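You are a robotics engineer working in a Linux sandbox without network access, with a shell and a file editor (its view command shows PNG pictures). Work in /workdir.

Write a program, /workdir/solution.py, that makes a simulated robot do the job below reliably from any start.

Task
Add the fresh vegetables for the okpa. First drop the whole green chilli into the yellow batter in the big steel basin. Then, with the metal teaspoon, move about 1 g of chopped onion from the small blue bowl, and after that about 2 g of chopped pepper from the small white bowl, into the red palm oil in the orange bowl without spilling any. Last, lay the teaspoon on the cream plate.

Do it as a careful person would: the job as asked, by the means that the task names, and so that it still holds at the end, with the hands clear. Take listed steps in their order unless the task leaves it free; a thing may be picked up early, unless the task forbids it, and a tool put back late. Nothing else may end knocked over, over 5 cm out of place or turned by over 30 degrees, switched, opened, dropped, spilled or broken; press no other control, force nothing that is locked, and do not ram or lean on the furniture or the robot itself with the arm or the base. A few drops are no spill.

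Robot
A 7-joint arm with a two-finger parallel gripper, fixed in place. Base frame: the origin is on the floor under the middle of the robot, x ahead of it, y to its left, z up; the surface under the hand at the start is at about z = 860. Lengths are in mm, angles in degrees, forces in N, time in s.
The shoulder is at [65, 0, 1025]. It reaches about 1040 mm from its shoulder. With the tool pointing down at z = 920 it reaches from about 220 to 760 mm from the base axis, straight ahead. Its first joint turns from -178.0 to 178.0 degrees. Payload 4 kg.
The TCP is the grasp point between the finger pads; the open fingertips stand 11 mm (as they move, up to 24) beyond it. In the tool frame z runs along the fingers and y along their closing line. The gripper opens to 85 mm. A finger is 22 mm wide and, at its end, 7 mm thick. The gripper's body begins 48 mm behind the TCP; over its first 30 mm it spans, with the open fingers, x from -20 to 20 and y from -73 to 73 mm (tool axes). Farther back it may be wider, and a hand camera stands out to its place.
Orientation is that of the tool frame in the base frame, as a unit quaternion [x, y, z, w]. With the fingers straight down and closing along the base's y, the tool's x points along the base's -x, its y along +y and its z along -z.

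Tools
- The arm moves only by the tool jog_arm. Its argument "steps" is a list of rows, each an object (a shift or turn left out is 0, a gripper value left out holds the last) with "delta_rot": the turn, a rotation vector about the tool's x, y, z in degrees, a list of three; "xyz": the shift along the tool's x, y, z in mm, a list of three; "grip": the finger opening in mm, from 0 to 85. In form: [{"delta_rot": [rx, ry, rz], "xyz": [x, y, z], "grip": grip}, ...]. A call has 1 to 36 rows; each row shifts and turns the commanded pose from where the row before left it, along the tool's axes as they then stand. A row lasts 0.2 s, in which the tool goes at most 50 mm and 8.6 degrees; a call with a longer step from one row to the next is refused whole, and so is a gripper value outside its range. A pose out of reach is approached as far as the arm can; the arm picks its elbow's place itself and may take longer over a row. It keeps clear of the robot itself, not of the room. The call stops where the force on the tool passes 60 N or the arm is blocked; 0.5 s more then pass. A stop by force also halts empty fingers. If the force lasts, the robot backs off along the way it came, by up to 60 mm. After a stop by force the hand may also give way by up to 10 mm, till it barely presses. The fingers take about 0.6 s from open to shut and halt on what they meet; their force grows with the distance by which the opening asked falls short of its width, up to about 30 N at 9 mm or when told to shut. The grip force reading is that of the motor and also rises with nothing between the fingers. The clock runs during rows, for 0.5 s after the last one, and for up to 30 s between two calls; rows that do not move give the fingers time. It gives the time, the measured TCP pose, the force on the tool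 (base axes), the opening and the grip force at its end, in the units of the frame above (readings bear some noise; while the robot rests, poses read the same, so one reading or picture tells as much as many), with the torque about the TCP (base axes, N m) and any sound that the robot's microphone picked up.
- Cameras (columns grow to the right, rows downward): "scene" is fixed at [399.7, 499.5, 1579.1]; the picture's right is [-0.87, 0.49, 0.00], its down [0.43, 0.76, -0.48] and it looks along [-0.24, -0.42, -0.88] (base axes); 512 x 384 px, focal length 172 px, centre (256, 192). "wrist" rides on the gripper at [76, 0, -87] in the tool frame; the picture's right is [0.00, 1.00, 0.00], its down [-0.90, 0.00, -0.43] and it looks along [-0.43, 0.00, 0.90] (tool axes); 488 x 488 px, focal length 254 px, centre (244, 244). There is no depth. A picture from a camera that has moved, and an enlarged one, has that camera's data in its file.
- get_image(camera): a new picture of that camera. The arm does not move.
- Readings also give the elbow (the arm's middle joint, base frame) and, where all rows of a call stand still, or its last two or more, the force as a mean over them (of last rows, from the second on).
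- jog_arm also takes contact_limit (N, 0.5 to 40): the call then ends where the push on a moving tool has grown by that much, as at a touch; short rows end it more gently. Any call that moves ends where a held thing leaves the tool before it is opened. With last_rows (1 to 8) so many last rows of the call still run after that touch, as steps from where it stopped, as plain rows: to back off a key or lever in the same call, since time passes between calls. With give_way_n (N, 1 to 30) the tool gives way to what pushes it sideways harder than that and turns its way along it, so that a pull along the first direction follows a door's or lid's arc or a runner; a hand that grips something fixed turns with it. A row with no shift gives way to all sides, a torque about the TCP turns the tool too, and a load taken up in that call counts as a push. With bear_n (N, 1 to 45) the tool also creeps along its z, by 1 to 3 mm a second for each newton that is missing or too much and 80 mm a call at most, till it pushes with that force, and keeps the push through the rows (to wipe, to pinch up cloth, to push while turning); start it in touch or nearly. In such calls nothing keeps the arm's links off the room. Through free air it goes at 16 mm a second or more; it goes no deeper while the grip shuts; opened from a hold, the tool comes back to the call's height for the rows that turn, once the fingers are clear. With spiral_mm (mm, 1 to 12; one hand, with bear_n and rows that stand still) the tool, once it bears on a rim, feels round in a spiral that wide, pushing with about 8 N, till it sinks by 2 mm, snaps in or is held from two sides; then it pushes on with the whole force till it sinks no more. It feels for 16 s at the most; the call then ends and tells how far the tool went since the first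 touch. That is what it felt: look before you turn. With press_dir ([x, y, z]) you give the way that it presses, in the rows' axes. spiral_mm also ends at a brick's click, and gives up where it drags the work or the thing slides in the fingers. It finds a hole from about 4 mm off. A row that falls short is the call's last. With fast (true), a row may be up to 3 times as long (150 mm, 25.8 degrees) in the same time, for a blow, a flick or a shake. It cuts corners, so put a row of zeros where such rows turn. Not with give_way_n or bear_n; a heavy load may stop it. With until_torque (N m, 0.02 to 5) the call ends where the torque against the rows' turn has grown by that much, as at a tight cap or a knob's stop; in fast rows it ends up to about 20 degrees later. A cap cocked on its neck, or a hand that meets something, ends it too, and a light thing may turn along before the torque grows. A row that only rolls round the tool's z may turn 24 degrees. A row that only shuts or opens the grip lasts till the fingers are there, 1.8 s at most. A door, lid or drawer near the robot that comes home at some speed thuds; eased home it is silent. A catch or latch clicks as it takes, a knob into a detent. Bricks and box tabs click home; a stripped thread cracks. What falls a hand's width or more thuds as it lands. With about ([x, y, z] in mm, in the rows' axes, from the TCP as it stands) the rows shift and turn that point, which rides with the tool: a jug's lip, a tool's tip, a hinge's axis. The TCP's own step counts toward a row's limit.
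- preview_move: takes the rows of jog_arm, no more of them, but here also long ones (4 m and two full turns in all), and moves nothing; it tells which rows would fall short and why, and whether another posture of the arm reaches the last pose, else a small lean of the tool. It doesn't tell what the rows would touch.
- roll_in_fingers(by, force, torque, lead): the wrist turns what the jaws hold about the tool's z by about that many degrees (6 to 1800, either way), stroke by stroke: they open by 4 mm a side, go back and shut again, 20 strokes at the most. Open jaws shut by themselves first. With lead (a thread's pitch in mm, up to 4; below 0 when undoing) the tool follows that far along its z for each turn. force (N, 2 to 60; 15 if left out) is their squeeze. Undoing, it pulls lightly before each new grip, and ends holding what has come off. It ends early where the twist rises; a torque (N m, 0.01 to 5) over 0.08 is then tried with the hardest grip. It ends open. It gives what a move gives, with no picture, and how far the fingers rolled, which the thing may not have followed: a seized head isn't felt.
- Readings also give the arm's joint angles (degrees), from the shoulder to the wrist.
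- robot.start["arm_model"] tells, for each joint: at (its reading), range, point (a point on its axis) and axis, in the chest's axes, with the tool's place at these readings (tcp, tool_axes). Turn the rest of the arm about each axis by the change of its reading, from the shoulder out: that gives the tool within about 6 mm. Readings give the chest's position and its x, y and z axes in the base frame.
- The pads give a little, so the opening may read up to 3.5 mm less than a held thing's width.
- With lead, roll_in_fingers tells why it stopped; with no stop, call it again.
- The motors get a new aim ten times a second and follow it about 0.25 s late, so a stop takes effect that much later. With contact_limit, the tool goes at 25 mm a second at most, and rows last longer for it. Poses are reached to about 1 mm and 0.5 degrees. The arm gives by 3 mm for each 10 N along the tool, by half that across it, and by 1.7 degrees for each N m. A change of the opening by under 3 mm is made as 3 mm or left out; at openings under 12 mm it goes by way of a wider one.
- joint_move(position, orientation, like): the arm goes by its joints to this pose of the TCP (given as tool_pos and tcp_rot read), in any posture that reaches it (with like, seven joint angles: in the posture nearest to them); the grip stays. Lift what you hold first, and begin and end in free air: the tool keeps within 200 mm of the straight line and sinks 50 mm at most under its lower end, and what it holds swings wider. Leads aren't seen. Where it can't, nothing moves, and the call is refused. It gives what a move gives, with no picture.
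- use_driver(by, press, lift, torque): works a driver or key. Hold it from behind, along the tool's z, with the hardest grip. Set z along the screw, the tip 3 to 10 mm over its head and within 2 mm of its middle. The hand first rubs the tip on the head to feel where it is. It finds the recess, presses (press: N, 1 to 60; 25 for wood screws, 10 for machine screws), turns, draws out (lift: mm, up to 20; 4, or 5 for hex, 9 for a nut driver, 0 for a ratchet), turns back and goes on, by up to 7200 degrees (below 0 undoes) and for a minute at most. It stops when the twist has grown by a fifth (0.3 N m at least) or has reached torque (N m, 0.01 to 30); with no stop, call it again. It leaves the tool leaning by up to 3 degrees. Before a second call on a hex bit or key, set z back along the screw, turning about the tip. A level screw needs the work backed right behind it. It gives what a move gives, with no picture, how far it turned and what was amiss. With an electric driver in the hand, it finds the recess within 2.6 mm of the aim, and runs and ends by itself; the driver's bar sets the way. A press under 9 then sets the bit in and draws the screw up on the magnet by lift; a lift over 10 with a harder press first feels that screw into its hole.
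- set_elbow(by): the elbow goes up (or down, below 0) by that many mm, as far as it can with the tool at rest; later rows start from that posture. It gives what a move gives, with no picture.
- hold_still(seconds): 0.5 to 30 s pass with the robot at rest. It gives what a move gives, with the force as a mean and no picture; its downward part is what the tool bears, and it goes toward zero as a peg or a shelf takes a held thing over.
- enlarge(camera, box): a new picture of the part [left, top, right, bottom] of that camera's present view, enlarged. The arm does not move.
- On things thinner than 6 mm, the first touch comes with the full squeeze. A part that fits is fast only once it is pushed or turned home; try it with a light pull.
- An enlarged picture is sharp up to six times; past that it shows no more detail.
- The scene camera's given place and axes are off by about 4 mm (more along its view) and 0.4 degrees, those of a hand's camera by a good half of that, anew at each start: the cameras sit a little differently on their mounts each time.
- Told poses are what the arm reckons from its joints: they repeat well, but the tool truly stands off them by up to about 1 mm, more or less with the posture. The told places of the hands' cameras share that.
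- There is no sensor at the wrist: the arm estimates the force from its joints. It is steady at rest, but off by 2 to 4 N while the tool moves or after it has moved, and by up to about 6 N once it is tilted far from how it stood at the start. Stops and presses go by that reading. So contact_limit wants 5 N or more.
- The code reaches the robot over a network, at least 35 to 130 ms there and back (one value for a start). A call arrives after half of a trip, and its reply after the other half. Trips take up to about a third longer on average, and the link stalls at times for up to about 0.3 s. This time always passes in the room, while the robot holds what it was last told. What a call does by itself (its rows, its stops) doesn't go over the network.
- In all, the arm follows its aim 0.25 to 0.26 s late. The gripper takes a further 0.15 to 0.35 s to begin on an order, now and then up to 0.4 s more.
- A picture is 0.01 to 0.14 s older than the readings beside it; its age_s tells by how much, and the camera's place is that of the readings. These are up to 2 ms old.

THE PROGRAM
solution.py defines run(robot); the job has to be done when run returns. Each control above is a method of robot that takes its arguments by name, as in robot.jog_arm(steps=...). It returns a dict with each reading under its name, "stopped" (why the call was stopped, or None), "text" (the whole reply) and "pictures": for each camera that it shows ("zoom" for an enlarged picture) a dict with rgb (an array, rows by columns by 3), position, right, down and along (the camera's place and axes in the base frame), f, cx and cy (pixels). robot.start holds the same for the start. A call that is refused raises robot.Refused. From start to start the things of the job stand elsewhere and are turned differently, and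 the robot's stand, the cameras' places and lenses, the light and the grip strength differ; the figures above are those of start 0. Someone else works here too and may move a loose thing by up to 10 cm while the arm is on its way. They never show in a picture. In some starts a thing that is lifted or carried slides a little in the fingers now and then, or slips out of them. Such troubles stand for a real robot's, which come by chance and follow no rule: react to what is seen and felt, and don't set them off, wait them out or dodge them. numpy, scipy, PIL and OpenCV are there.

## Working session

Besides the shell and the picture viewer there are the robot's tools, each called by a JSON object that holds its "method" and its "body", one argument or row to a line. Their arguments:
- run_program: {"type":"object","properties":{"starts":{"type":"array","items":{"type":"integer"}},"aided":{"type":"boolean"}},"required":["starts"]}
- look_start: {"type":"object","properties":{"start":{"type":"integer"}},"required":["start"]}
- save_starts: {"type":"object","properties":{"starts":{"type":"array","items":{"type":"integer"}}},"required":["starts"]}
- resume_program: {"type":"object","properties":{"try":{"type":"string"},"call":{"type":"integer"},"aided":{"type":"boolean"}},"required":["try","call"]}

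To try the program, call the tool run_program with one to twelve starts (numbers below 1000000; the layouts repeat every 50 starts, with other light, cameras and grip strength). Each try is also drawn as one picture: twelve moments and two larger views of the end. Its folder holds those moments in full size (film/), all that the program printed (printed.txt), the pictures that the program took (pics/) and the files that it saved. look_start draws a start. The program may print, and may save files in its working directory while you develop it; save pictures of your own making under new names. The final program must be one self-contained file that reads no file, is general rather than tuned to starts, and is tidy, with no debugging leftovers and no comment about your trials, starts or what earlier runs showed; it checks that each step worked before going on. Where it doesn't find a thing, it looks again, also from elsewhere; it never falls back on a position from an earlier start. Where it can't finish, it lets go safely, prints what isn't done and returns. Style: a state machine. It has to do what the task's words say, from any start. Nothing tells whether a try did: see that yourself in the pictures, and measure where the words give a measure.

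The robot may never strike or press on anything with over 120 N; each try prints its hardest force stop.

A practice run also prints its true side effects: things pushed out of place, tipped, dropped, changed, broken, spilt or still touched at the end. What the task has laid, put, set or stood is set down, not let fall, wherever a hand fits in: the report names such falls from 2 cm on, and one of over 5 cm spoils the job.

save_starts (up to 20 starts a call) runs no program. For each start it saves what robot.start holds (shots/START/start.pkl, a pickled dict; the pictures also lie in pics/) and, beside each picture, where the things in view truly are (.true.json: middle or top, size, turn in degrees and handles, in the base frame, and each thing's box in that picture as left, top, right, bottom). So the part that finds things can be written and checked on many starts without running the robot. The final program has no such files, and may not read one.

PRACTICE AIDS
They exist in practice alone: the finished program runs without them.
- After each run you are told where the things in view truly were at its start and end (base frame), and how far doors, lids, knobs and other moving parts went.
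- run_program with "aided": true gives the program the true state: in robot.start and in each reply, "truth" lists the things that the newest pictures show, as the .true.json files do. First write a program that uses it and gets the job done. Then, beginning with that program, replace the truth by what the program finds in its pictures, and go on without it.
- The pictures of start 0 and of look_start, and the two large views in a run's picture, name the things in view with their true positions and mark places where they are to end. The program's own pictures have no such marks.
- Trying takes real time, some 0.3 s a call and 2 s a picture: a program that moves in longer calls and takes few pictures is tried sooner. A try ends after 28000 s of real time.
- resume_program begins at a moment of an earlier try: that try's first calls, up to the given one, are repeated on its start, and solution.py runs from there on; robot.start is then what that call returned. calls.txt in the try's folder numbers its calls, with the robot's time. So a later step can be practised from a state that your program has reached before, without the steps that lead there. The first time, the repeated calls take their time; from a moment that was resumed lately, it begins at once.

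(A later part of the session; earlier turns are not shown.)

{"method": "run_program", "body": {
  "starts": [35,36,37,38,39,40,41,42,43,44]
}}

```text
start 35: the program ran to its end; ended at 813 s after 553 calls; force stops 0; side effects: none; picture: runs/124_start35/film.png
truly, at the start (base frame, mm): chilli pepper middle [579.0, 210.0, 866.0], turned 127.0 degrees; steel basin middle [819.0, 37.0, 910.0], turned 158.0 degrees; teaspoon middle [288.0, -124.0, 867.0], turned 110.0 degrees; blue bowl middle [352.0, 130.0, 884.0], turned 67.0 degrees; orange bowl middle [500.0, -240.0, 893.0], turned -90.0 degrees; white bowl middle [444.0, -43.0, 884.0], turned 86.0 degrees; cream plate middle [351.0, -487.0, 879.0], turned 62.0 degrees; kettle lid middle [697.0, -461.0, 1004.0], turned 71.0 degrees; aluminium kettle middle [710.0, -422.0, 986.0], turned 71.0 degrees
truly, at the end (base frame, mm): steel basin middle [819.0, 37.0, 910.0], turned 158.0 degrees; teaspoon middle [351.0, -486.0, 877.0], turned -98.0 degrees; blue bowl middle [352.0, 130.0, 884.0], turned 67.0 degrees; orange bowl middle [500.0, -240.0, 893.0], turned -90.0 degrees; white bowl middle [444.0, -43.0, 884.0], turned 86.0 degrees; cream plate middle [351.0, -487.0, 879.0], turned 62.0 degrees; kettle lid middle [697.0, -461.0, 1004.0], turned 71.0 degrees; aluminium kettle middle [710.0, -422.0, 986.0], turned 71.0 degrees; pink spoon middle [370.0, -745.0, 867.0], turned -90.0 degrees
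PICK_SPOON: stopped in row 5: the held thing left the tool; the commanded pose is now the measured one
PICK_SPOON: stopped in row 5: the held thing left the tool; the commanded pose is now the measured one
POUR: the arm fell short of its aim
PICK_SPOON: stopped in row 6: the held thing left the tool; the commanded pose is now the measured one
onion: about 1.01 g of 1 g in the oil
pepper: about 1.97 g of 2 g in the oil
Done.

start 36: the program ran to its end; ended at 433 s after 275 calls; force stops 0; side effects: none; picture: runs/124_start36/film.png
truly, at the start (base frame, mm): chilli pepper middle [463.0, 263.0, 866.0], turned 73.0 degrees; steel basin middle [772.0, -79.0, 910.0], turned -90.0 degrees; teaspoon middle [358.0, -61.0, 867.0], turned -148.0 degrees; blue bowl middle [306.0, 110.0, 884.0], turned -128.0 degrees; orange bowl middle [500.0, -240.0, 893.0], turned -90.0 degrees; white bowl middle [527.0, 24.0, 884.0], turned -165.0 degrees; cream plate middle [338.0, -520.0, 879.0], turned 70.0 degrees; wooden stirring stick middle [380.0, 430.0, 866.0], turned -90.0 degrees
truly, at the end (base frame, mm): steel basin middle [772.0, -79.0, 910.0], turned -90.0 degrees; teaspoon middle [340.0, -517.0, 877.0], turned -105.0 degrees; blue bowl middle [306.0, 110.0, 884.0], turned -128.0 degrees; orange bowl middle [500.0, -240.0, 893.0], turned -90.0 degrees; white bowl middle [527.0, 24.0, 884.0], turned -165.0 degrees; cream plate middle [338.0, -520.0, 879.0], turned 70.0 degrees; kettle lid middle [697.0, -461.0, 1004.0], turned 71.0 degrees; pink spoon middle [370.0, -745.0, 867.0], turned -90.0 degrees; aluminium kettle middle [710.0, -422.0, 986.0], turned 71.0 degrees
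truly, parts that move: top counter drawer slides from 0 (shut) to 475 (open) mm: 0 at the start, 0 to 0 on the way, 0 at the end; second counter drawer slides from 0 (shut) to 475 (open) mm: 0 at the start, 0 to 0 on the way, 0 at the end; third counter drawer slides from 0 (shut) to 475 (open) mm: 0 at the start, 0 to 0 on the way, 0 at the end; left counter cupboard door turns from 0 (shut) to 108 (open) degrees: 0 at the start, 0 to 0 on the way, 0 at the end
onion: about 1.01 g of 1 g in the oil
pepper: about 1.97 g of 2 g in the oil
Done.

start 37: the program ran to its end; ended at 723 s after 487 calls; force stops 0; side effects: none; picture: runs/124_start37/film.png
truly, at the start (base frame, mm): chilli pepper middle [227.0, 602.0, 866.0], turned 169.0 degrees; steel basin middle [635.0, 659.0, 910.0], turned 40.0 degrees; teaspoon middle [180.0, 335.0, 867.0], turned -90.0 degrees; blue bowl middle [308.0, 509.0, 884.0], turned 55.0 degrees; orange bowl middle [452.0, 184.0, 893.0], turned 137.0 degrees; white bowl middle [377.0, 370.0, 884.0], turned 142.0 degrees; cream plate middle [582.0, -10.0, 879.0], turned 55.0 degrees
truly, at the end (base frame, mm): steel basin middle [635.0, 659.0, 910.0], turned 40.0 degrees; teaspoon middle [580.0, -8.0, 876.0], turned -34.0 degrees; blue bowl middle [309.0, 509.0, 884.0], turned 54.0 degrees; orange bowl middle [452.0, 184.0, 893.0], turned 137.0 degrees; white bowl middle [377.0, 370.0, 884.0], turned 142.0 degrees; cream plate middle [582.0, -10.0, 879.0], turned 55.0 degrees; kettle lid middle [819.0, 238.0, 1004.0], turned 116.0 degrees; aluminium kettle middle [801.0, 275.0, 986.0], turned 116.0 degrees; pink spoon middle [789.0, -194.0, 867.0], turned -45.0 degrees
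truly, parts that move: top counter drawer slides from 0 (shut) to 475 (open) mm: 0 at the start, 0 to 0 on the way, 0 at the end; second counter drawer slides from 0 (shut) to 475 (open) mm: 0 at the start, 0 to 0 on the way, 0 at the end
PICK_SPOON: stopped in row 5: the held thing left the tool; the commanded pose is now the measured one
PICK_SPOON: stopped in row 5: the held thing left the tool; the commanded pose is now the measured one
onion: about 1.01 g of 1 g in the oil
pepper: about 1.97 g of 2 g in the oil
Done.

start 38: the program ran to its end; ended at 643 s after 453 calls; force stops 0; side effects: none; picture: runs/124_start38/film.png
truly, at the start (base frame, mm): chilli pepper middle [259.0, 653.0, 866.0], turned 104.0 degrees; steel basin middle [628.0, 613.0, 910.0], turned -124.0 degrees; teaspoon middle [411.0, 143.0, 867.0], turned -40.0 degrees; blue bowl middle [319.0, 499.0, 884.0], turned -30.0 degrees; orange bowl middle [559.0, 219.0, 893.0], turned -45.0 degrees; white bowl middle [245.0, 295.0, 884.0], turned -138.0 degrees; cream plate middle [663.0, -46.0, 879.0], turned -55.0 degrees
truly, at the end (base frame, mm): steel basin middle [628.0, 613.0, 910.0], turned -124.0 degrees; teaspoon middle [663.0, -47.0, 878.0], turned -44.0 degrees; blue bowl middle [319.0, 499.0, 884.0], turned -30.0 degrees; orange bowl middle [559.0, 219.0, 893.0], turned -45.0 degrees; white bowl middle [245.0, 295.0, 884.0], turned -138.0 degrees; cream plate middle [662.0, -46.0, 879.0], turned -55.0 degrees; kettle lid middle [854.0, 203.0, 1004.0], turned 116.0 degrees; aluminium kettle middle [836.0, 239.0, 986.0], turned 116.0 degrees; pink spoon middle [824.0, -230.0, 867.0], turned -45.0 degrees
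truly, parts that move: blender speed dial turns from 0 (shut) to 80 (open) degrees: 0 at the start, 0 to 0 on the way, 0 at the end
onion: about 1.01 g of 1 g in the oil
pepper: about 2.09 g of 2 g in the oil
Done.

start 39: the program ran to its end; ended at 374 s after 250 calls; force stops 0; side effects: none; picture: runs/124_start39/film.png
truly, at the start (base frame, mm): chilli pepper middle [357.0, 628.0, 866.0], turned -145.0 degrees; steel basin middle [672.0, 561.0, 910.0], turned -45.0 degrees; teaspoon middle [462.0, 137.0, 867.0], turned -30.0 degrees; blue bowl middle [297.0, 447.0, 884.0], turned -67.0 degrees; orange bowl middle [594.0, 255.0, 893.0], turned -45.0 degrees; white bowl middle [396.0, 308.0, 884.0], turned -134.0 degrees; cream plate middle [677.0, -24.0, 879.0], turned 66.0 degrees
truly, at the end (base frame, mm): steel basin middle [672.0, 561.0, 910.0], turned -45.0 degrees; teaspoon middle [677.0, -24.0, 877.0], turned -52.0 degrees; blue bowl middle [297.0, 447.0, 884.0], turned -67.0 degrees; orange bowl middle [594.0, 255.0, 893.0], turned -45.0 degrees; white bowl middle [396.0, 308.0, 884.0], turned -134.0 degrees; cream plate middle [677.0, -23.0, 879.0], turned 66.0 degrees; kettle lid middle [889.0, 238.0, 1004.0], turned 116.0 degrees; aluminium kettle middle [871.0, 275.0, 986.0], turned 116.0 degrees; pink spoon middle [859.0, -194.0, 867.0], turned -45.0 degrees
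truly, parts that move: top counter drawer slides from 0 (shut) to 475 (open) mm: 0 at the start, 0 to 0 on the way, 0 at the end
onion: about 1.01 g of 1 g in the oil
pepper: about 1.97 g of 2 g in the oil
Done.

start 40: the program ran to its end; ended at 210 s after 142 calls; force stops 0; side effects: none; picture: runs/124_start40/film.png
truly, at the start (base frame, mm): chilli pepper middle [503.0, 698.0, 866.0], turned 158.0 degrees; steel basin middle [672.0, 561.0, 910.0], turned -45.0 degrees; teaspoon middle [305.0, 253.0, 867.0], turned 99.0 degrees; blue bowl middle [344.0, 542.0, 884.0], turned 171.0 degrees; orange bowl middle [594.0, 255.0, 893.0], turned -45.0 degrees; white bowl middle [462.0, 356.0, 884.0], turned 135.0 degrees; cream plate middle [668.0, -63.0, 879.0], turned 58.0 degrees
truly, at the end (base frame, mm): chilli pepper middle [513.0, 692.0, 866.0], turned 167.0 degrees; steel basin middle [672.0, 561.0, 910.0], turned -45.0 degrees; teaspoon middle [305.0, 253.0, 867.0], turned 99.0 degrees; blue bowl middle [344.0, 542.0, 884.0], turned 171.0 degrees; orange bowl middle [594.0, 255.0, 893.0], turned -45.0 degrees; white bowl middle [462.0, 356.0, 884.0], turned 135.0 degrees; cream plate middle [668.0, -63.0, 879.0], turned 58.0 degrees; small green bowl middle [346.0, 785.0, 878.0], turned -45.0 degrees; ladle middle [325.0, 962.0, 904.0], turned -37.0 degrees; chilli pepper middle [474.0, 955.0, 866.0], turned -23.0 degrees; wrapped seasoning cube middle [275.0, 834.0, 865.0], turned -33.0 degrees; wrapped seasoning cube middle [301.0, 870.0, 865.0], turned 36.0 degrees; wrapped seasoning cube middle [268.0, 870.0, 865.0], turned 5.0 degrees; chilli pepper middle [518.0, 1042.0, 867.0], turned -14.0 degrees; lime middle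 [840.0, 878.0, 877.0], turned -24.0 degrees; blender cord middle [807.0, 918.0, 868.0]
truly, parts that move: top counter drawer slides from 0 (shut) to 475 (open) mm: 0 at the start, 0 to 0 on the way, 0 at the end
PICK_CHILLI: the fingers missed the chilli
PICK_CHILLI: stopped in row 3: the held thing left the tool; the commanded pose is now the measured one
PICK_CHILLI: the fingers missed the chilli
PICK_CHILLI: the fingers missed the chilli
PICK_CHILLI: stopped in row 3: the held thing left the tool; the commanded pose is now the measured one
PICK_CHILLI: the fingers missed the chilli
PICK_CHILLI: the fingers missed the chilli
PICK_CHILLI: the fingers missed the chilli
onion: about 0.00 g of 1 g in the oil
pepper: about 0.00 g of 2 g in the oil
Not done: the chilli is not in the batter; the onion is not all in the oil; the pepper is not all in the oil; the teaspoon was not seen on the plate

start 41: the program ran to its end; ended at 1349 s after 887 calls; force stops 0; side effects: none; picture: runs/124_start41/film.png
truly, at the start (base frame, mm): chilli pepper middle [375.0, 247.0, 866.0], turned -48.0 degrees; steel basin middle [805.0, 132.0, 910.0], turned 91.0 degrees; teaspoon middle [262.0, -169.0, 867.0], turned 128.0 degrees; blue bowl middle [300.0, 111.0, 884.0], turned 136.0 degrees; orange bowl middle [450.0, -140.0, 893.0], turned -90.0 degrees; white bowl middle [538.0, 52.0, 884.0], turned -62.0 degrees; cream plate middle [335.0, -382.0, 879.0], turned -2.0 degrees; kettle lid middle [647.0, -361.0, 1004.0], turned 71.0 degrees; aluminium kettle middle [660.0, -322.0, 986.0], turned 71.0 degrees
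truly, at the end (base frame, mm): steel basin middle [805.0, 132.0, 910.0], turned 91.0 degrees; teaspoon middle [335.0, -383.0, 877.0], turned 107.0 degrees; blue bowl middle [300.0, 108.0, 884.0], turned 135.0 degrees; orange bowl middle [450.0, -140.0, 893.0], turned -90.0 degrees; white bowl middle [537.0, 50.0, 884.0], turned -62.0 degrees; cream plate middle [335.0, -384.0, 879.0], turned -3.0 degrees; kettle lid middle [647.0, -361.0, 1004.0], turned 71.0 degrees; pink spoon middle [320.0, -645.0, 867.0], turned -90.0 degrees; aluminium kettle middle [660.0, -322.0, 986.0], turned 71.0 degrees
POUR: the arm fell short of its aim
POUR: the arm fell short of its aim
PICK_SPOON: stopped in row 7: the held thing left the tool; the commanded pose is now the measured one
POUR: the arm fell short of its aim
POUR: the arm fell short of its aim
PICK_SPOON: the teaspoon is no longer under the fingers
POUR: the arm fell short of its aim
SCOOP: stopped in row 8: the held thing left the tool; the commanded pose is now the measured one
onion: about 1.01 g of 1 g in the oil
pepper: about 2.09 g of 2 g in the oil
Done.

start 42: the program ran to its end; ended at 613 s after 379 calls; force stops 0; side effects: none; picture: runs/124_start42/film.png
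truly, at the start (base frame, mm): chilli pepper middle [385.0, 684.0, 866.0], turned 115.0 degrees; steel basin middle [672.0, 561.0, 910.0], turned -45.0 degrees; teaspoon middle [300.0, 267.0, 867.0], turned -55.0 degrees; blue bowl middle [378.0, 513.0, 884.0], turned -124.0 degrees; orange bowl middle [594.0, 255.0, 893.0], turned -45.0 degrees; white bowl middle [446.0, 354.0, 884.0], turned -38.0 degrees; cream plate middle [686.0, -3.0, 879.0], turned -115.0 degrees
truly, at the end (base frame, mm): steel basin middle [672.0, 561.0, 910.0], turned -45.0 degrees; teaspoon middle [685.0, -1.0, 876.0], turned -48.0 degrees; blue bowl middle [377.0, 513.0, 884.0], turned -124.0 degrees; orange bowl middle [594.0, 255.0, 893.0], turned -45.0 degrees; white bowl middle [446.0, 354.0, 884.0], turned -38.0 degrees; cream plate middle [686.0, -3.0, 879.0], turned -115.0 degrees; kettle lid middle [889.0, 238.0, 1004.0], turned 116.0 degrees; aluminium kettle middle [871.0, 275.0, 986.0], turned 116.0 degrees; pink spoon middle [859.0, -194.0, 867.0], turned -45.0 degrees
truly, parts that move: top counter drawer slides from 0 (shut) to 475 (open) mm: 0 at the start, 0 to 0 on the way, 0 at the end
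onion: about 1.01 g of 1 g in the oil
pepper: about 2.09 g of 2 g in the oil
Done.

start 43: the program ran to its end; ended at 549 s after 345 calls; force stops 0; side effects: none; picture: runs/124_start43/film.png
truly, at the start (base frame, mm): chilli pepper middle [563.0, 313.0, 866.0], turned 107.0 degrees; steel basin middle [846.0, 219.0, 910.0], turned 168.0 degrees; teaspoon middle [288.0, 9.0, 867.0], turned 32.0 degrees; blue bowl middle [484.0, 466.0, 884.0], turned -180.0 degrees; orange bowl middle [500.0, 10.0, 893.0], turned -90.0 degrees; white bowl middle [317.0, 267.0, 884.0], turned -91.0 degrees; cream plate middle [423.0, -284.0, 879.0], turned -180.0 degrees
truly, at the end (base frame, mm): steel basin middle [846.0, 219.0, 910.0], turned 168.0 degrees; teaspoon middle [423.0, -284.0, 876.0], turned -67.0 degrees; blue bowl middle [485.0, 465.0, 884.0], turned -180.0 degrees; orange bowl middle [500.0, 10.0, 893.0], turned -90.0 degrees; white bowl middle [317.0, 268.0, 884.0], turned -91.0 degrees; cream plate middle [423.0, -284.0, 879.0], turned -180.0 degrees; kettle lid middle [697.0, -211.0, 1004.0], turned 71.0 degrees; aluminium kettle middle [710.0, -172.0, 986.0], turned 71.0 degrees; pink spoon middle [370.0, -495.0, 867.0], turned -90.0 degrees
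truly, parts that move: top counter drawer slides from 0 (shut) to 475 (open) mm: 0 at the start, 0 to 0 on the way, 0 at the end; second counter drawer slides from 0 (shut) to 475 (open) mm: 0 at the start, 0 to 0 on the way, 0 at the end; left counter cupboard door turns from 0 (shut) to 108 (open) degrees: 0 at the start, 0 to 0 on the way, 0 at the end; blender speed dial turns from 0 (shut) to 80 (open) degrees: 0 at the start, 0 to 0 on the way, 0 at the end
onion: about 1.01 g of 1 g in the oil
pepper: about 1.97 g of 2 g in the oil
Done.

start 44: the program ran to its end; ended at 758 s after 511 calls; force stops 0; side effects: none; picture: runs/124_start44/film.png
truly, at the start (base frame, mm): chilli pepper middle [254.0, 643.0, 866.0], turned 83.0 degrees; steel basin middle [558.0, 721.0, 910.0], turned -50.0 degrees; teaspoon middle [185.0, 291.0, 867.0], turned -99.0 degrees; blue bowl middle [313.0, 536.0, 884.0], turned -134.0 degrees; orange bowl middle [523.0, 255.0, 893.0], turned -45.0 degrees; white bowl middle [336.0, 346.0, 884.0], turned -35.0 degrees; cream plate middle [629.0, -21.0, 879.0], turned -61.0 degrees; wooden stirring stick middle [-35.0, 643.0, 866.0], turned -45.0 degrees
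truly, at the end (base frame, mm): steel basin middle [558.0, 721.0, 910.0], turned -50.0 degrees; teaspoon middle [630.0, -20.0, 878.0], turned -53.0 degrees; blue bowl middle [310.0, 536.0, 884.0], turned -133.0 degrees; orange bowl middle [523.0, 255.0, 893.0], turned -45.0 degrees; white bowl middle [336.0, 346.0, 884.0], turned -35.0 degrees; cream plate middle [629.0, -21.0, 879.0], turned -61.0 degrees; kettle lid middle [819.0, 238.0, 1004.0], turned 116.0 degrees; aluminium kettle middle [801.0, 275.0, 986.0], turned 116.0 degrees; pink spoon middle [789.0, -195.0, 867.0], turned -45.0 degrees
truly, parts that move: top counter drawer slides from 0 (shut) to 475 (open) mm: 0 at the start, 0 to 0 on the way, 0 at the end
PICK_SPOON: stopped in row 4: the held thing left the tool; the commanded pose is now the measured one
onion: about 1.01 g of 1 g in the oil
pepper: about 1.97 g of 2 g in the oil
Done.
```

```bash
cd /workdir; ls runs/124_start40/pics | tr '\n' ' '; sed -n 22,48p runs/124_start40/calls.txt | cut -c1-200
```

```text
000_scene.json 000_scene.png 000_wrist.json 000_wrist.png 001_scene.json 001_scene.png 007_wrist.json 007_wrist.png 008_zoom.json 008_zoom.png 011_wrist.json 011_wrist.png 012_zoom.json 012_zoom.png 016_wrist.json 016_wrist.png 017_zoom.json 017_zoom.png 020_wrist.json 020_wrist.png 021_zoom.json 021_zoom.png 022_scene.json 022_scene.png 027_zoom.json 027_zoom.png 032_wrist.json 032_wrist.png 044_zoom.json 044_zoom.png 049_wrist.json 049_wrist.png 062_zoom.json 062_zoom.png 067_wrist.json 067_wrist.png 079_zoom.json 079_zoom.png 084_wrist.json 084_wrist.png 096_zoom.json 096_zoom.png 101_wrist.json 101_wrist.png 113_zoom.json 113_zoom.png 118_wrist.json 118_wrist.png 130_zoom.json 130_zoom.png 134_wrist.json 134_wrist.png 146_zoom.json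 146_zoom.png 150_wrist.json 150_wrist.png 22 44.8 s preview_move
23 48.6 s jog_arm
24 48.8 s enlarge
25 49.1 s preview_move
26 53.7 s jog_arm
27 55.1 s jog_arm
28 55.2 s get_image
29 57.1 s jog_arm
30 58.3 s jog_arm
31 59.9 s hold_still
32 61.4 s jog_arm
33 62.8 s jog_arm
34 64.7 s jog_arm
35 65.7 s jog_arm
36 65.9 s preview_move
37 68.2 s jog_arm
38 68.3 s enlarge
39 68.6 s preview_move
40 70.5 s jog_arm
41 71.9 s jog_arm
42 72.1 s get_image
43 74.1 s jog_arm
44 75.3 s jog_arm
45 76.5 s jog_arm
46 78.1 s hold_still
47 79.5 s jog_arm
48 81.0 s jog_arm
```

View /workdir/runs/124_start40/film.png

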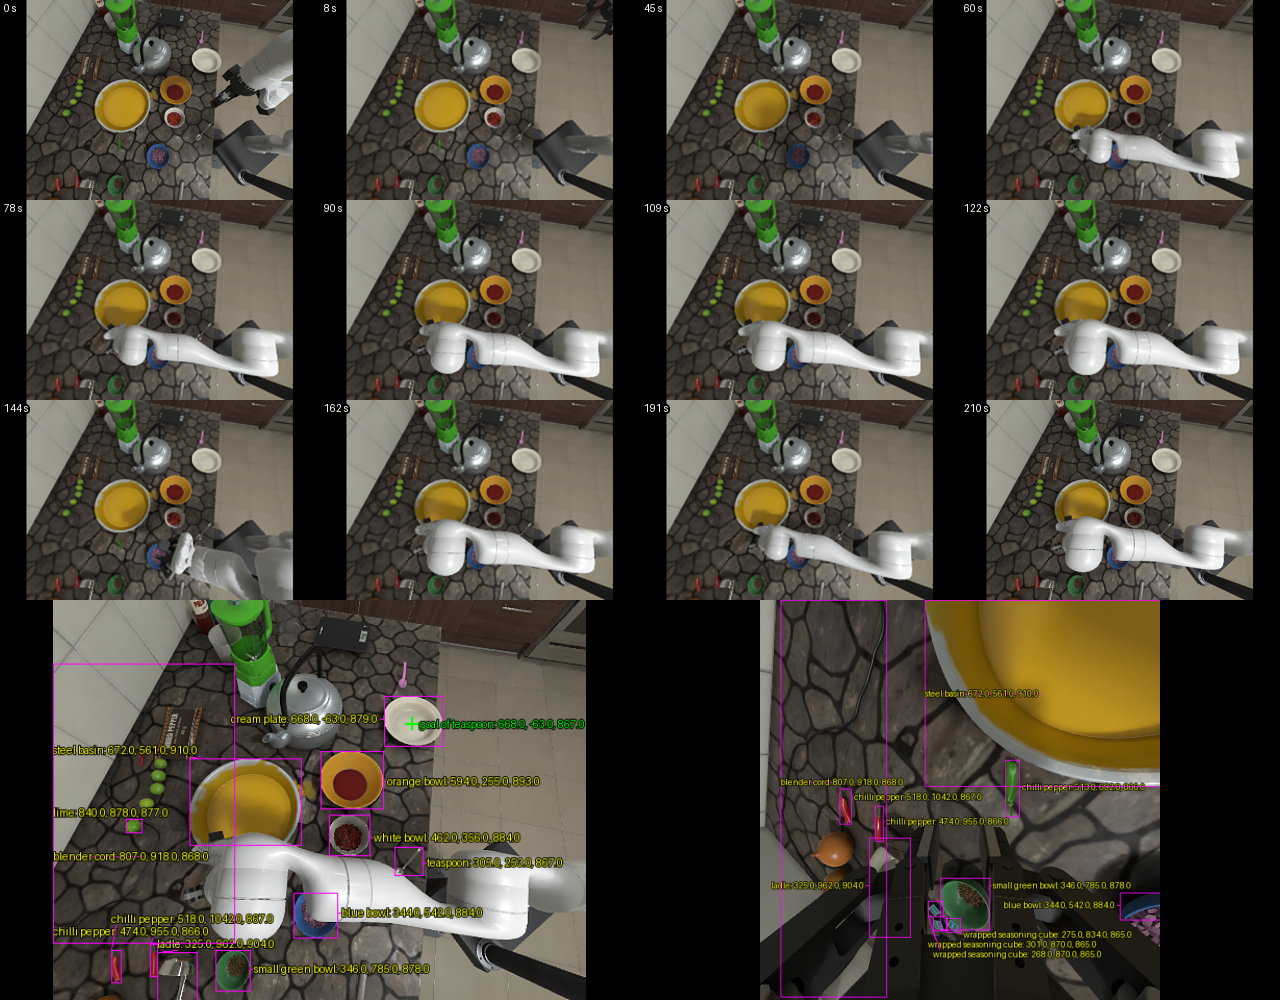

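```bash
cd /workdir; wc -l src/* ; sed -n 1,230p src/h_job.py
```

```text
  107 src/a_geometry.py
   68 src/b_things.py
  354 src/c_vision.py
   49 src/d_counter.py
  239 src/f_arm.py
  167 src/g_finder.py
  577 src/h_job.py
  222 src/i_weights.py
 1783 total


# ---------------------------------------------------------------- the job

# Portions are measured by counting pieces, to within a slack of so many.
Portion = namedtuple("Portion", "name source grams piece_grams slack")
PORTIONS = (Portion("onion", BLUE_BOWL, 1.0, 0.145, 0.6),
            Portion("pepper", WHITE_BOWL, 2.0, 0.123, 0.8))
MOST_PIECES, TRACE = 6.5, 0.15

# Ways of the spoon's tip: its place from the middle of the dish, height, pitch and any roll.
STROKE = np.array([(-20, 6, 52), (-10, 6, 48), (0, 6, 44), (10, 6, 41), (20, 6, 38),
                   (28, 6.5, 34), (33, 9, 31), (37, 12, 28), (41, 17, 25), (44, 23, 21),
                   (46, 30, 17), (46, 40, 12), (44, 52, 5), (40, 70, -5), (25, 100, -12)], float)
CARRY_PITCH = -14
SETTLE = ((22, 125, -32), (22, 125, -32), (22, 125, CARRY_PITCH))
TIPPINGS = ((48, 76), (56, 76), (64, 76), (72, 76), (80, 62), (100, 62), (100, 50))

CHILLI_GRIP = 10
HEEL, PINCH = np.array([-11.0, 0, 24]), np.array([0.0, 0, 18])
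GRASP_ALONG = -18
SPOON_ON_PLATE = 10

State = Enum("State", """SURVEY PICK_CHILLI DROP_CHILLI PICK_SPOON NUDGE_SPOON TURN_SPOON
    FETCH_SPOON SCOOP COUNT POUR PUT_BACK RECOUNT NEXT_PORTION SET_DOWN LAY_SPOON CHECK RECOVER
    MAKE_ROOM GIVE_UP END""")
PATIENCE = {State.PICK_SPOON: 36, State.NUDGE_SPOON: 22, State.SCOOP: 90, State.COUNT: 70,
            State.POUR: 45, State.PUT_BACK: 55, State.RECOUNT: 100, State.SET_DOWN: 24,
            State.RECOVER: 16, State.MAKE_ROOM: 24}
REMEDIES = {NoWay: State.MAKE_ROOM, Missing: State.GIVE_UP}
FROM_AFAR = (State.PICK_CHILLI, State.DROP_CHILLI, State.PICK_SPOON, State.TURN_SPOON,
             State.FETCH_SPOON, State.SCOOP, State.SET_DOWN, State.LAY_SPOON)


class Job:
    """The state machine. Each state does one step, checks it and names the state to follow."""

    def __init__(self, robot):
        self.arm = Arm(robot)
        self.planner = Planner(self.arm)
        self.finder = Finder(self.arm, self.planner)
        self.counter = PieceCounter()
        self.visits = Counter()
        self.held, self.homes = None, {}
        self.hold_clear = self.chilli_added = self.spoon_laid = self.load_fell = False
        self.hampered = self.spoon_fell = self.side_unknown = False
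        self.yaw = self.tilt = 0
        self.source = self.tipped_into = None
        self.portions = list(PORTIONS)
        self.added = Counter()
        self.load, self.load_fits = 0, False
        self.stuck = self.tippings = 0
        self.tracks = []

    def run(self):
        state = State.SURVEY
        while state is not State.END:
            self.visits[state] += 1
            if self.visits[state] > PATIENCE.get(state, 8):
                state = State.GIVE_UP
            try:
                if self.arm.wound and state in FROM_AFAR:
                    self.arm.straighten()
                state = getattr(self, state.name.lower())()
            except (Trouble, self.arm.robot.Refused) as trouble:
                print(f"{state.name}: {trouble}")
                state = REMEDIES.get(type(trouble), State.RECOVER)
        self.report()

    def due(self):
        """The state that follows from what is done and what is in the hand."""
        if not self.planner.dishes:
            return State.SURVEY
        if not self.chilli_added:
            return State.DROP_CHILLI if self.held else State.PICK_CHILLI
        if self.spoon_fell:
            return State.FETCH_SPOON
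        if not self.held:
            return State.CHECK if self.visits[State.CHECK] else State.PICK_SPOON
        if self.tipped_into:
            return State.RECOUNT
        if self.load is None:
            return State.COUNT
        if self.load:
            return State.POUR if self.load_fits else State.PUT_BACK
        if self.portions and self.wanted < self.slack:
            return State.NEXT_PORTION
        if self.hampered:
            return State.SET_DOWN
        if not self.portions:
            return State.LAY_SPOON
        hold = self.planner.hold
        fit = np.linalg.norm(hold.hollow - hold.pinch) > 47 and -9 < hold.lean < 33
        return State.SCOOP if fit and self.hold_clear else State.SET_DOWN

    def survey(self):
        self.arm.straighten()
        views = self.finder.survey()
        for thing in Thing:
            for lie in self.finder.guesses(thing, views)[:1]:
                self.finder.lies[thing] = lie
        return State.PICK_CHILLI

    # ---- the chilli

    def pick_chilli(self):
        arm = self.arm
        arm.grip(28)
        place, yaw = self.finder.chilli()
        options = []
        for skew, end, angle in lattice((-18, 0, 18), (0, 180), range(0, 36, 2)):
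            pose = tipped(FINGERTIP, place, arm.yaw_at(place, yaw + end + skew), 0,
                          arm.azimuth(place), angle)
            lift = 0.7 + abs(pose.axes[2, :2]) @ (11, 14)
            cost = 3 * lift + abs(skew) / 6 + abs(pose.yaw - arm.pose.yaw) / 200
            options.append((cost, [pose.raised(130), pose.raised(lift + 30), pose.raised(lift)]))
        over, near, down = self.planner.choose(options, place)
        self.planner.go(over)
        arm.move(near)
        view = arm.look()
        spine = place + CHILLI_HEIGHT * UP + np.outer(np.arange(-15, 16, 3), heading(yaw))
        if view.sample(view.tinted(GREEN), spine[None]).mean() < 0.35:
            raise Trouble("the chilli is no longer under the fingers")
        arm.move(down, contact_limit=15)
        arm.grip(CHILLI_GRIP)
        if not arm.holding:
            raise Trouble("the fingers missed the chilli")
        self.held = Thing.CHILLI
        self.homes.setdefault(Thing.CHILLI, (place, yaw))
        arm.move(down.raised(140), mm=25)
        return State.DROP_CHILLI

    def drop_chilli(self):
        arm = self.arm
        self.planner.face(self.planner.dishes[BASIN] + 60 * UP)
        if not self.finder.dish_is_there(BASIN, arm.look()):
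            self.finder.seek_dish(BASIN)
        middle = self.planner.dishes[BASIN]
        azimuth, level = arm.azimuth(middle), BASIN.fill[1]
        options = []
        for twist, angle, short in lattice(range(-150, 151, 30), range(0, 46, 5), (0, 25, 50)):
            spot = above(middle - short * heading(azimuth), level + 22)
            pose = tipped(FINGERTIP, spot, azimuth + twist, 0, azimuth, angle)
            cost = angle / 8 + short / 15 + abs(pose.yaw - arm.pose.yaw) / 60
            options.append((cost, [pose.raised(70), pose]))
        over, down = self.planner.choose(options, middle)
        self.planner.go(over)
        view = arm.look()
        batter = down.point(FINGERTIP) + circle(45, -22, 24)
        batter = batter[view.sees(batter)]
        if not arm.holding or view.sample(view.tinted(YELLOW), batter[None]).mean() < 0.6:
            raise Trouble("the chilli is not over the batter")
        arm.move(down, mm=25)
        arm.grip(38)
        arm.move(over)
        arm.grip(CHILLI_GRIP)
        if arm.holding:
            raise Trouble("the chilli is still in the fingers")
        self.held, self.chilli_added = None, True
        return State.PICK_SPOON

    # ---- the spoon in the hand

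    def pick_spoon(self):
        arm = self.arm
        arm.grip(20)
        place, yaw = self.finder.spoon()
        may_nudge = self.visits[State.NUDGE_SPOON] < 0.6 * self.visits[State.PICK_SPOON]
        if may_nudge and self.way_into_the_open(place, yaw, 0).any():
            return State.NUDGE_SPOON
        if self.side_unknown and self.finder.spoon_is_face_down():
            return State.TURN_SPOON
        self.side_unknown = False

        def grasp(lean):
            down = placing(HEEL, above(place + GRASP_ALONG * heading(yaw), 0.7), yaw, lean)
            return [down.raised(90), down.raised(30), down]

        over, near, _ = self.planner.choose([(abs(lean - 12), grasp(lean))
                                             for lean in (12, 6, 17, 0, 22)])
        self.planner.go(over)
        arm.move(near)
        place, yaw, roll, quality = fit_spoon(arm.look(), place, yaw)
        if quality < CLEAR_HOLD:
            raise Trouble("the teaspoon is no longer under the fingers")
        self.finder.lies[Thing.SPOON] = place, yaw
        if may_nudge and abs(roll) > 5.5:
            arm.move(over)
            return State.NUDGE_SPOON
        self.homes.setdefault(Thing.SPOON, (place, yaw))
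        self.close_on_spoon(grasp(near.lean)[-1], place, yaw)
        self.hampered = False
        return self.lift_spoon()

    def fetch_spoon(self):
        """Take a spoon that has fallen onto a dish wherever its handle is free."""
        arm, dishes = self.arm, self.planner.dishes
        arm.grip(22)
        found = self.finder.propped_spoon()
        if found is None:
            self.spoon_fell = False
            return State.PICK_SPOON
        place, yaw, pitch = found
        options = []
        for along, lean in lattice(range(-58, 3, 5), range(-12, 49, 12)):
            height = np.interp(along, SPOON_EDGE[:, 0], SPOON_EDGE[:, 2]) - 9
            heel = place + turn(yaw, pitch) @ (along, 0, height)
            lift = max(TABLE + 1 + ground(heel, dishes) - heel[2], 0)
            down = placing(HEEL, heel + lift * UP, arm.yaw_at(place, yaw), lean - pitch)
            if lift < 6:
                options.append((lift + abs(along - GRASP_ALONG) / 20 + abs(lean - 12) / 8,
                                [down.raised(100), down.raised(30), down]))
        over, near, down = self.planner.choose(options)
        self.planner.go(over)
        arm.move(near)
        self.close_on_spoon(down, place, yaw, pitch)
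        self.spoon_fell, self.hampered = False, True
        dish = self.dish_under(place + SPOON_HOLLOW[0] * heading(yaw))
        if dish in (BLUE_BOWL, WHITE_BOWL, OIL_BOWL):
            self.source, self.load, self.load_fits = dish, 1, False
        return self.lift_spoon()

    def close_on_spoon(self, down, place, yaw, pitch=0):
        arm = self.arm
        arm.move(down, contact_limit=15)
        arm.grip(0)
        if not (arm.holding and arm.width < 11):
            raise Trouble("the fingers missed the teaspoon's handle")
        hollow = (place + turn(yaw, pitch) @ SPOON_HOLLOW - arm.pose.p) @ arm.pose.axes
        self.held = Thing.SPOON
```

```bash
cd /workdir; cat runs/124_start40/printed.txt | head -60; ls runs/124_start40/pics | head -80; sed -n 15,75p runs/124_start40/calls.txt | cut -c1-260
```

```text
PICK_CHILLI: the fingers missed the chilli
PICK_CHILLI: stopped in row 3: the held thing left the tool; the commanded pose is now the measured one
PICK_CHILLI: the fingers missed the chilli
PICK_CHILLI: the fingers missed the chilli
PICK_CHILLI: stopped in row 3: the held thing left the tool; the commanded pose is now the measured one
PICK_CHILLI: the fingers missed the chilli
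PICK_CHILLI: the fingers missed the chilli
PICK_CHILLI: the fingers missed the chilli
onion: about 0.00 g of 1 g in the oil
pepper: about 0.00 g of 2 g in the oil
Not done: the chilli is not in the batter; the onion is not all in the oil; the pepper is not all in the oil; the teaspoon was not seen on the plate
000_scene.json
000_scene.png
000_wrist.json
000_wrist.png
001_scene.json
001_scene.png
007_wrist.json
007_wrist.png
008_zoom.json
008_zoom.png
011_wrist.json
011_wrist.png
012_zoom.json
012_zoom.png
016_wrist.json
016_wrist.png
017_zoom.json
017_zoom.png
020_wrist.json
020_wrist.png
021_zoom.json
021_zoom.png
022_scene.json
022_scene.png
027_zoom.json
027_zoom.png
032_wrist.json
032_wrist.png
044_zoom.json
044_zoom.png
049_wrist.json
049_wrist.png
062_zoom.json
062_zoom.png
067_wrist.json
067_wrist.png
079_zoom.json
079_zoom.png
084_wrist.json
084_wrist.png
096_zoom.json
096_zoom.png
101_wrist.json
101_wrist.png
113_zoom.json
113_zoom.png
118_wrist.json
118_wrist.png
130_zoom.json
130_zoom.png
134_wrist.json
134_wrist.png
146_zoom.json
146_zoom.png
150_wrist.json
150_wrist.png
15 14.3 s enlarge
16 14.4 s preview_move
17 16.7 s jog_arm
18 16.8 s get_image
19 17.0 s enlarge
20 17.1 s get_image
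21 44.6 s jog_arm
22 44.8 s preview_move
23 48.6 s jog_arm
24 48.8 s enlarge
25 49.1 s preview_move
26 53.7 s jog_arm
27 55.1 s jog_arm
28 55.2 s get_image
29 57.1 s jog_arm
30 58.3 s jog_arm
31 59.9 s hold_still
32 61.4 s jog_arm
33 62.8 s jog_arm
34 64.7 s jog_arm
35 65.7 s jog_arm
36 65.9 s preview_move
37 68.2 s jog_arm
38 68.3 s enlarge
39 68.6 s preview_move
40 70.5 s jog_arm
41 71.9 s jog_arm
42 72.1 s get_image
43 74.1 s jog_arm
44 75.3 s jog_arm
45 76.5 s jog_arm
46 78.1 s hold_still
47 79.5 s jog_arm
48 81.0 s jog_arm
49 82.5 s jog_arm
50 83.5 s jog_arm
51 83.7 s preview_move
52 86.8 s jog_arm
53 87.0 s enlarge
54 87.3 s preview_move
55 89.6 s jog_arm
56 91.0 s jog_arm
57 91.2 s get_image
58 93.0 s jog_arm
59 94.5 s jog_arm
60 96.1 s hold_still
61 97.5 s jog_arm
62 99.7 s jog_arm
63 102.5 s jog_arm
64 103.6 s jog_arm
65 103.9 s preview_move
66 106.2 s jog_arm
67 106.4 s enlarge
68 106.7 s preview_move
69 108.9 s jog_arm
70 110.8 s jog_arm
71 111.0 s get_image
72 112.9 s jog_arm
73 115.2 s jog_arm
74 116.9 s hold_still
75 118.3 s jog_arm
```

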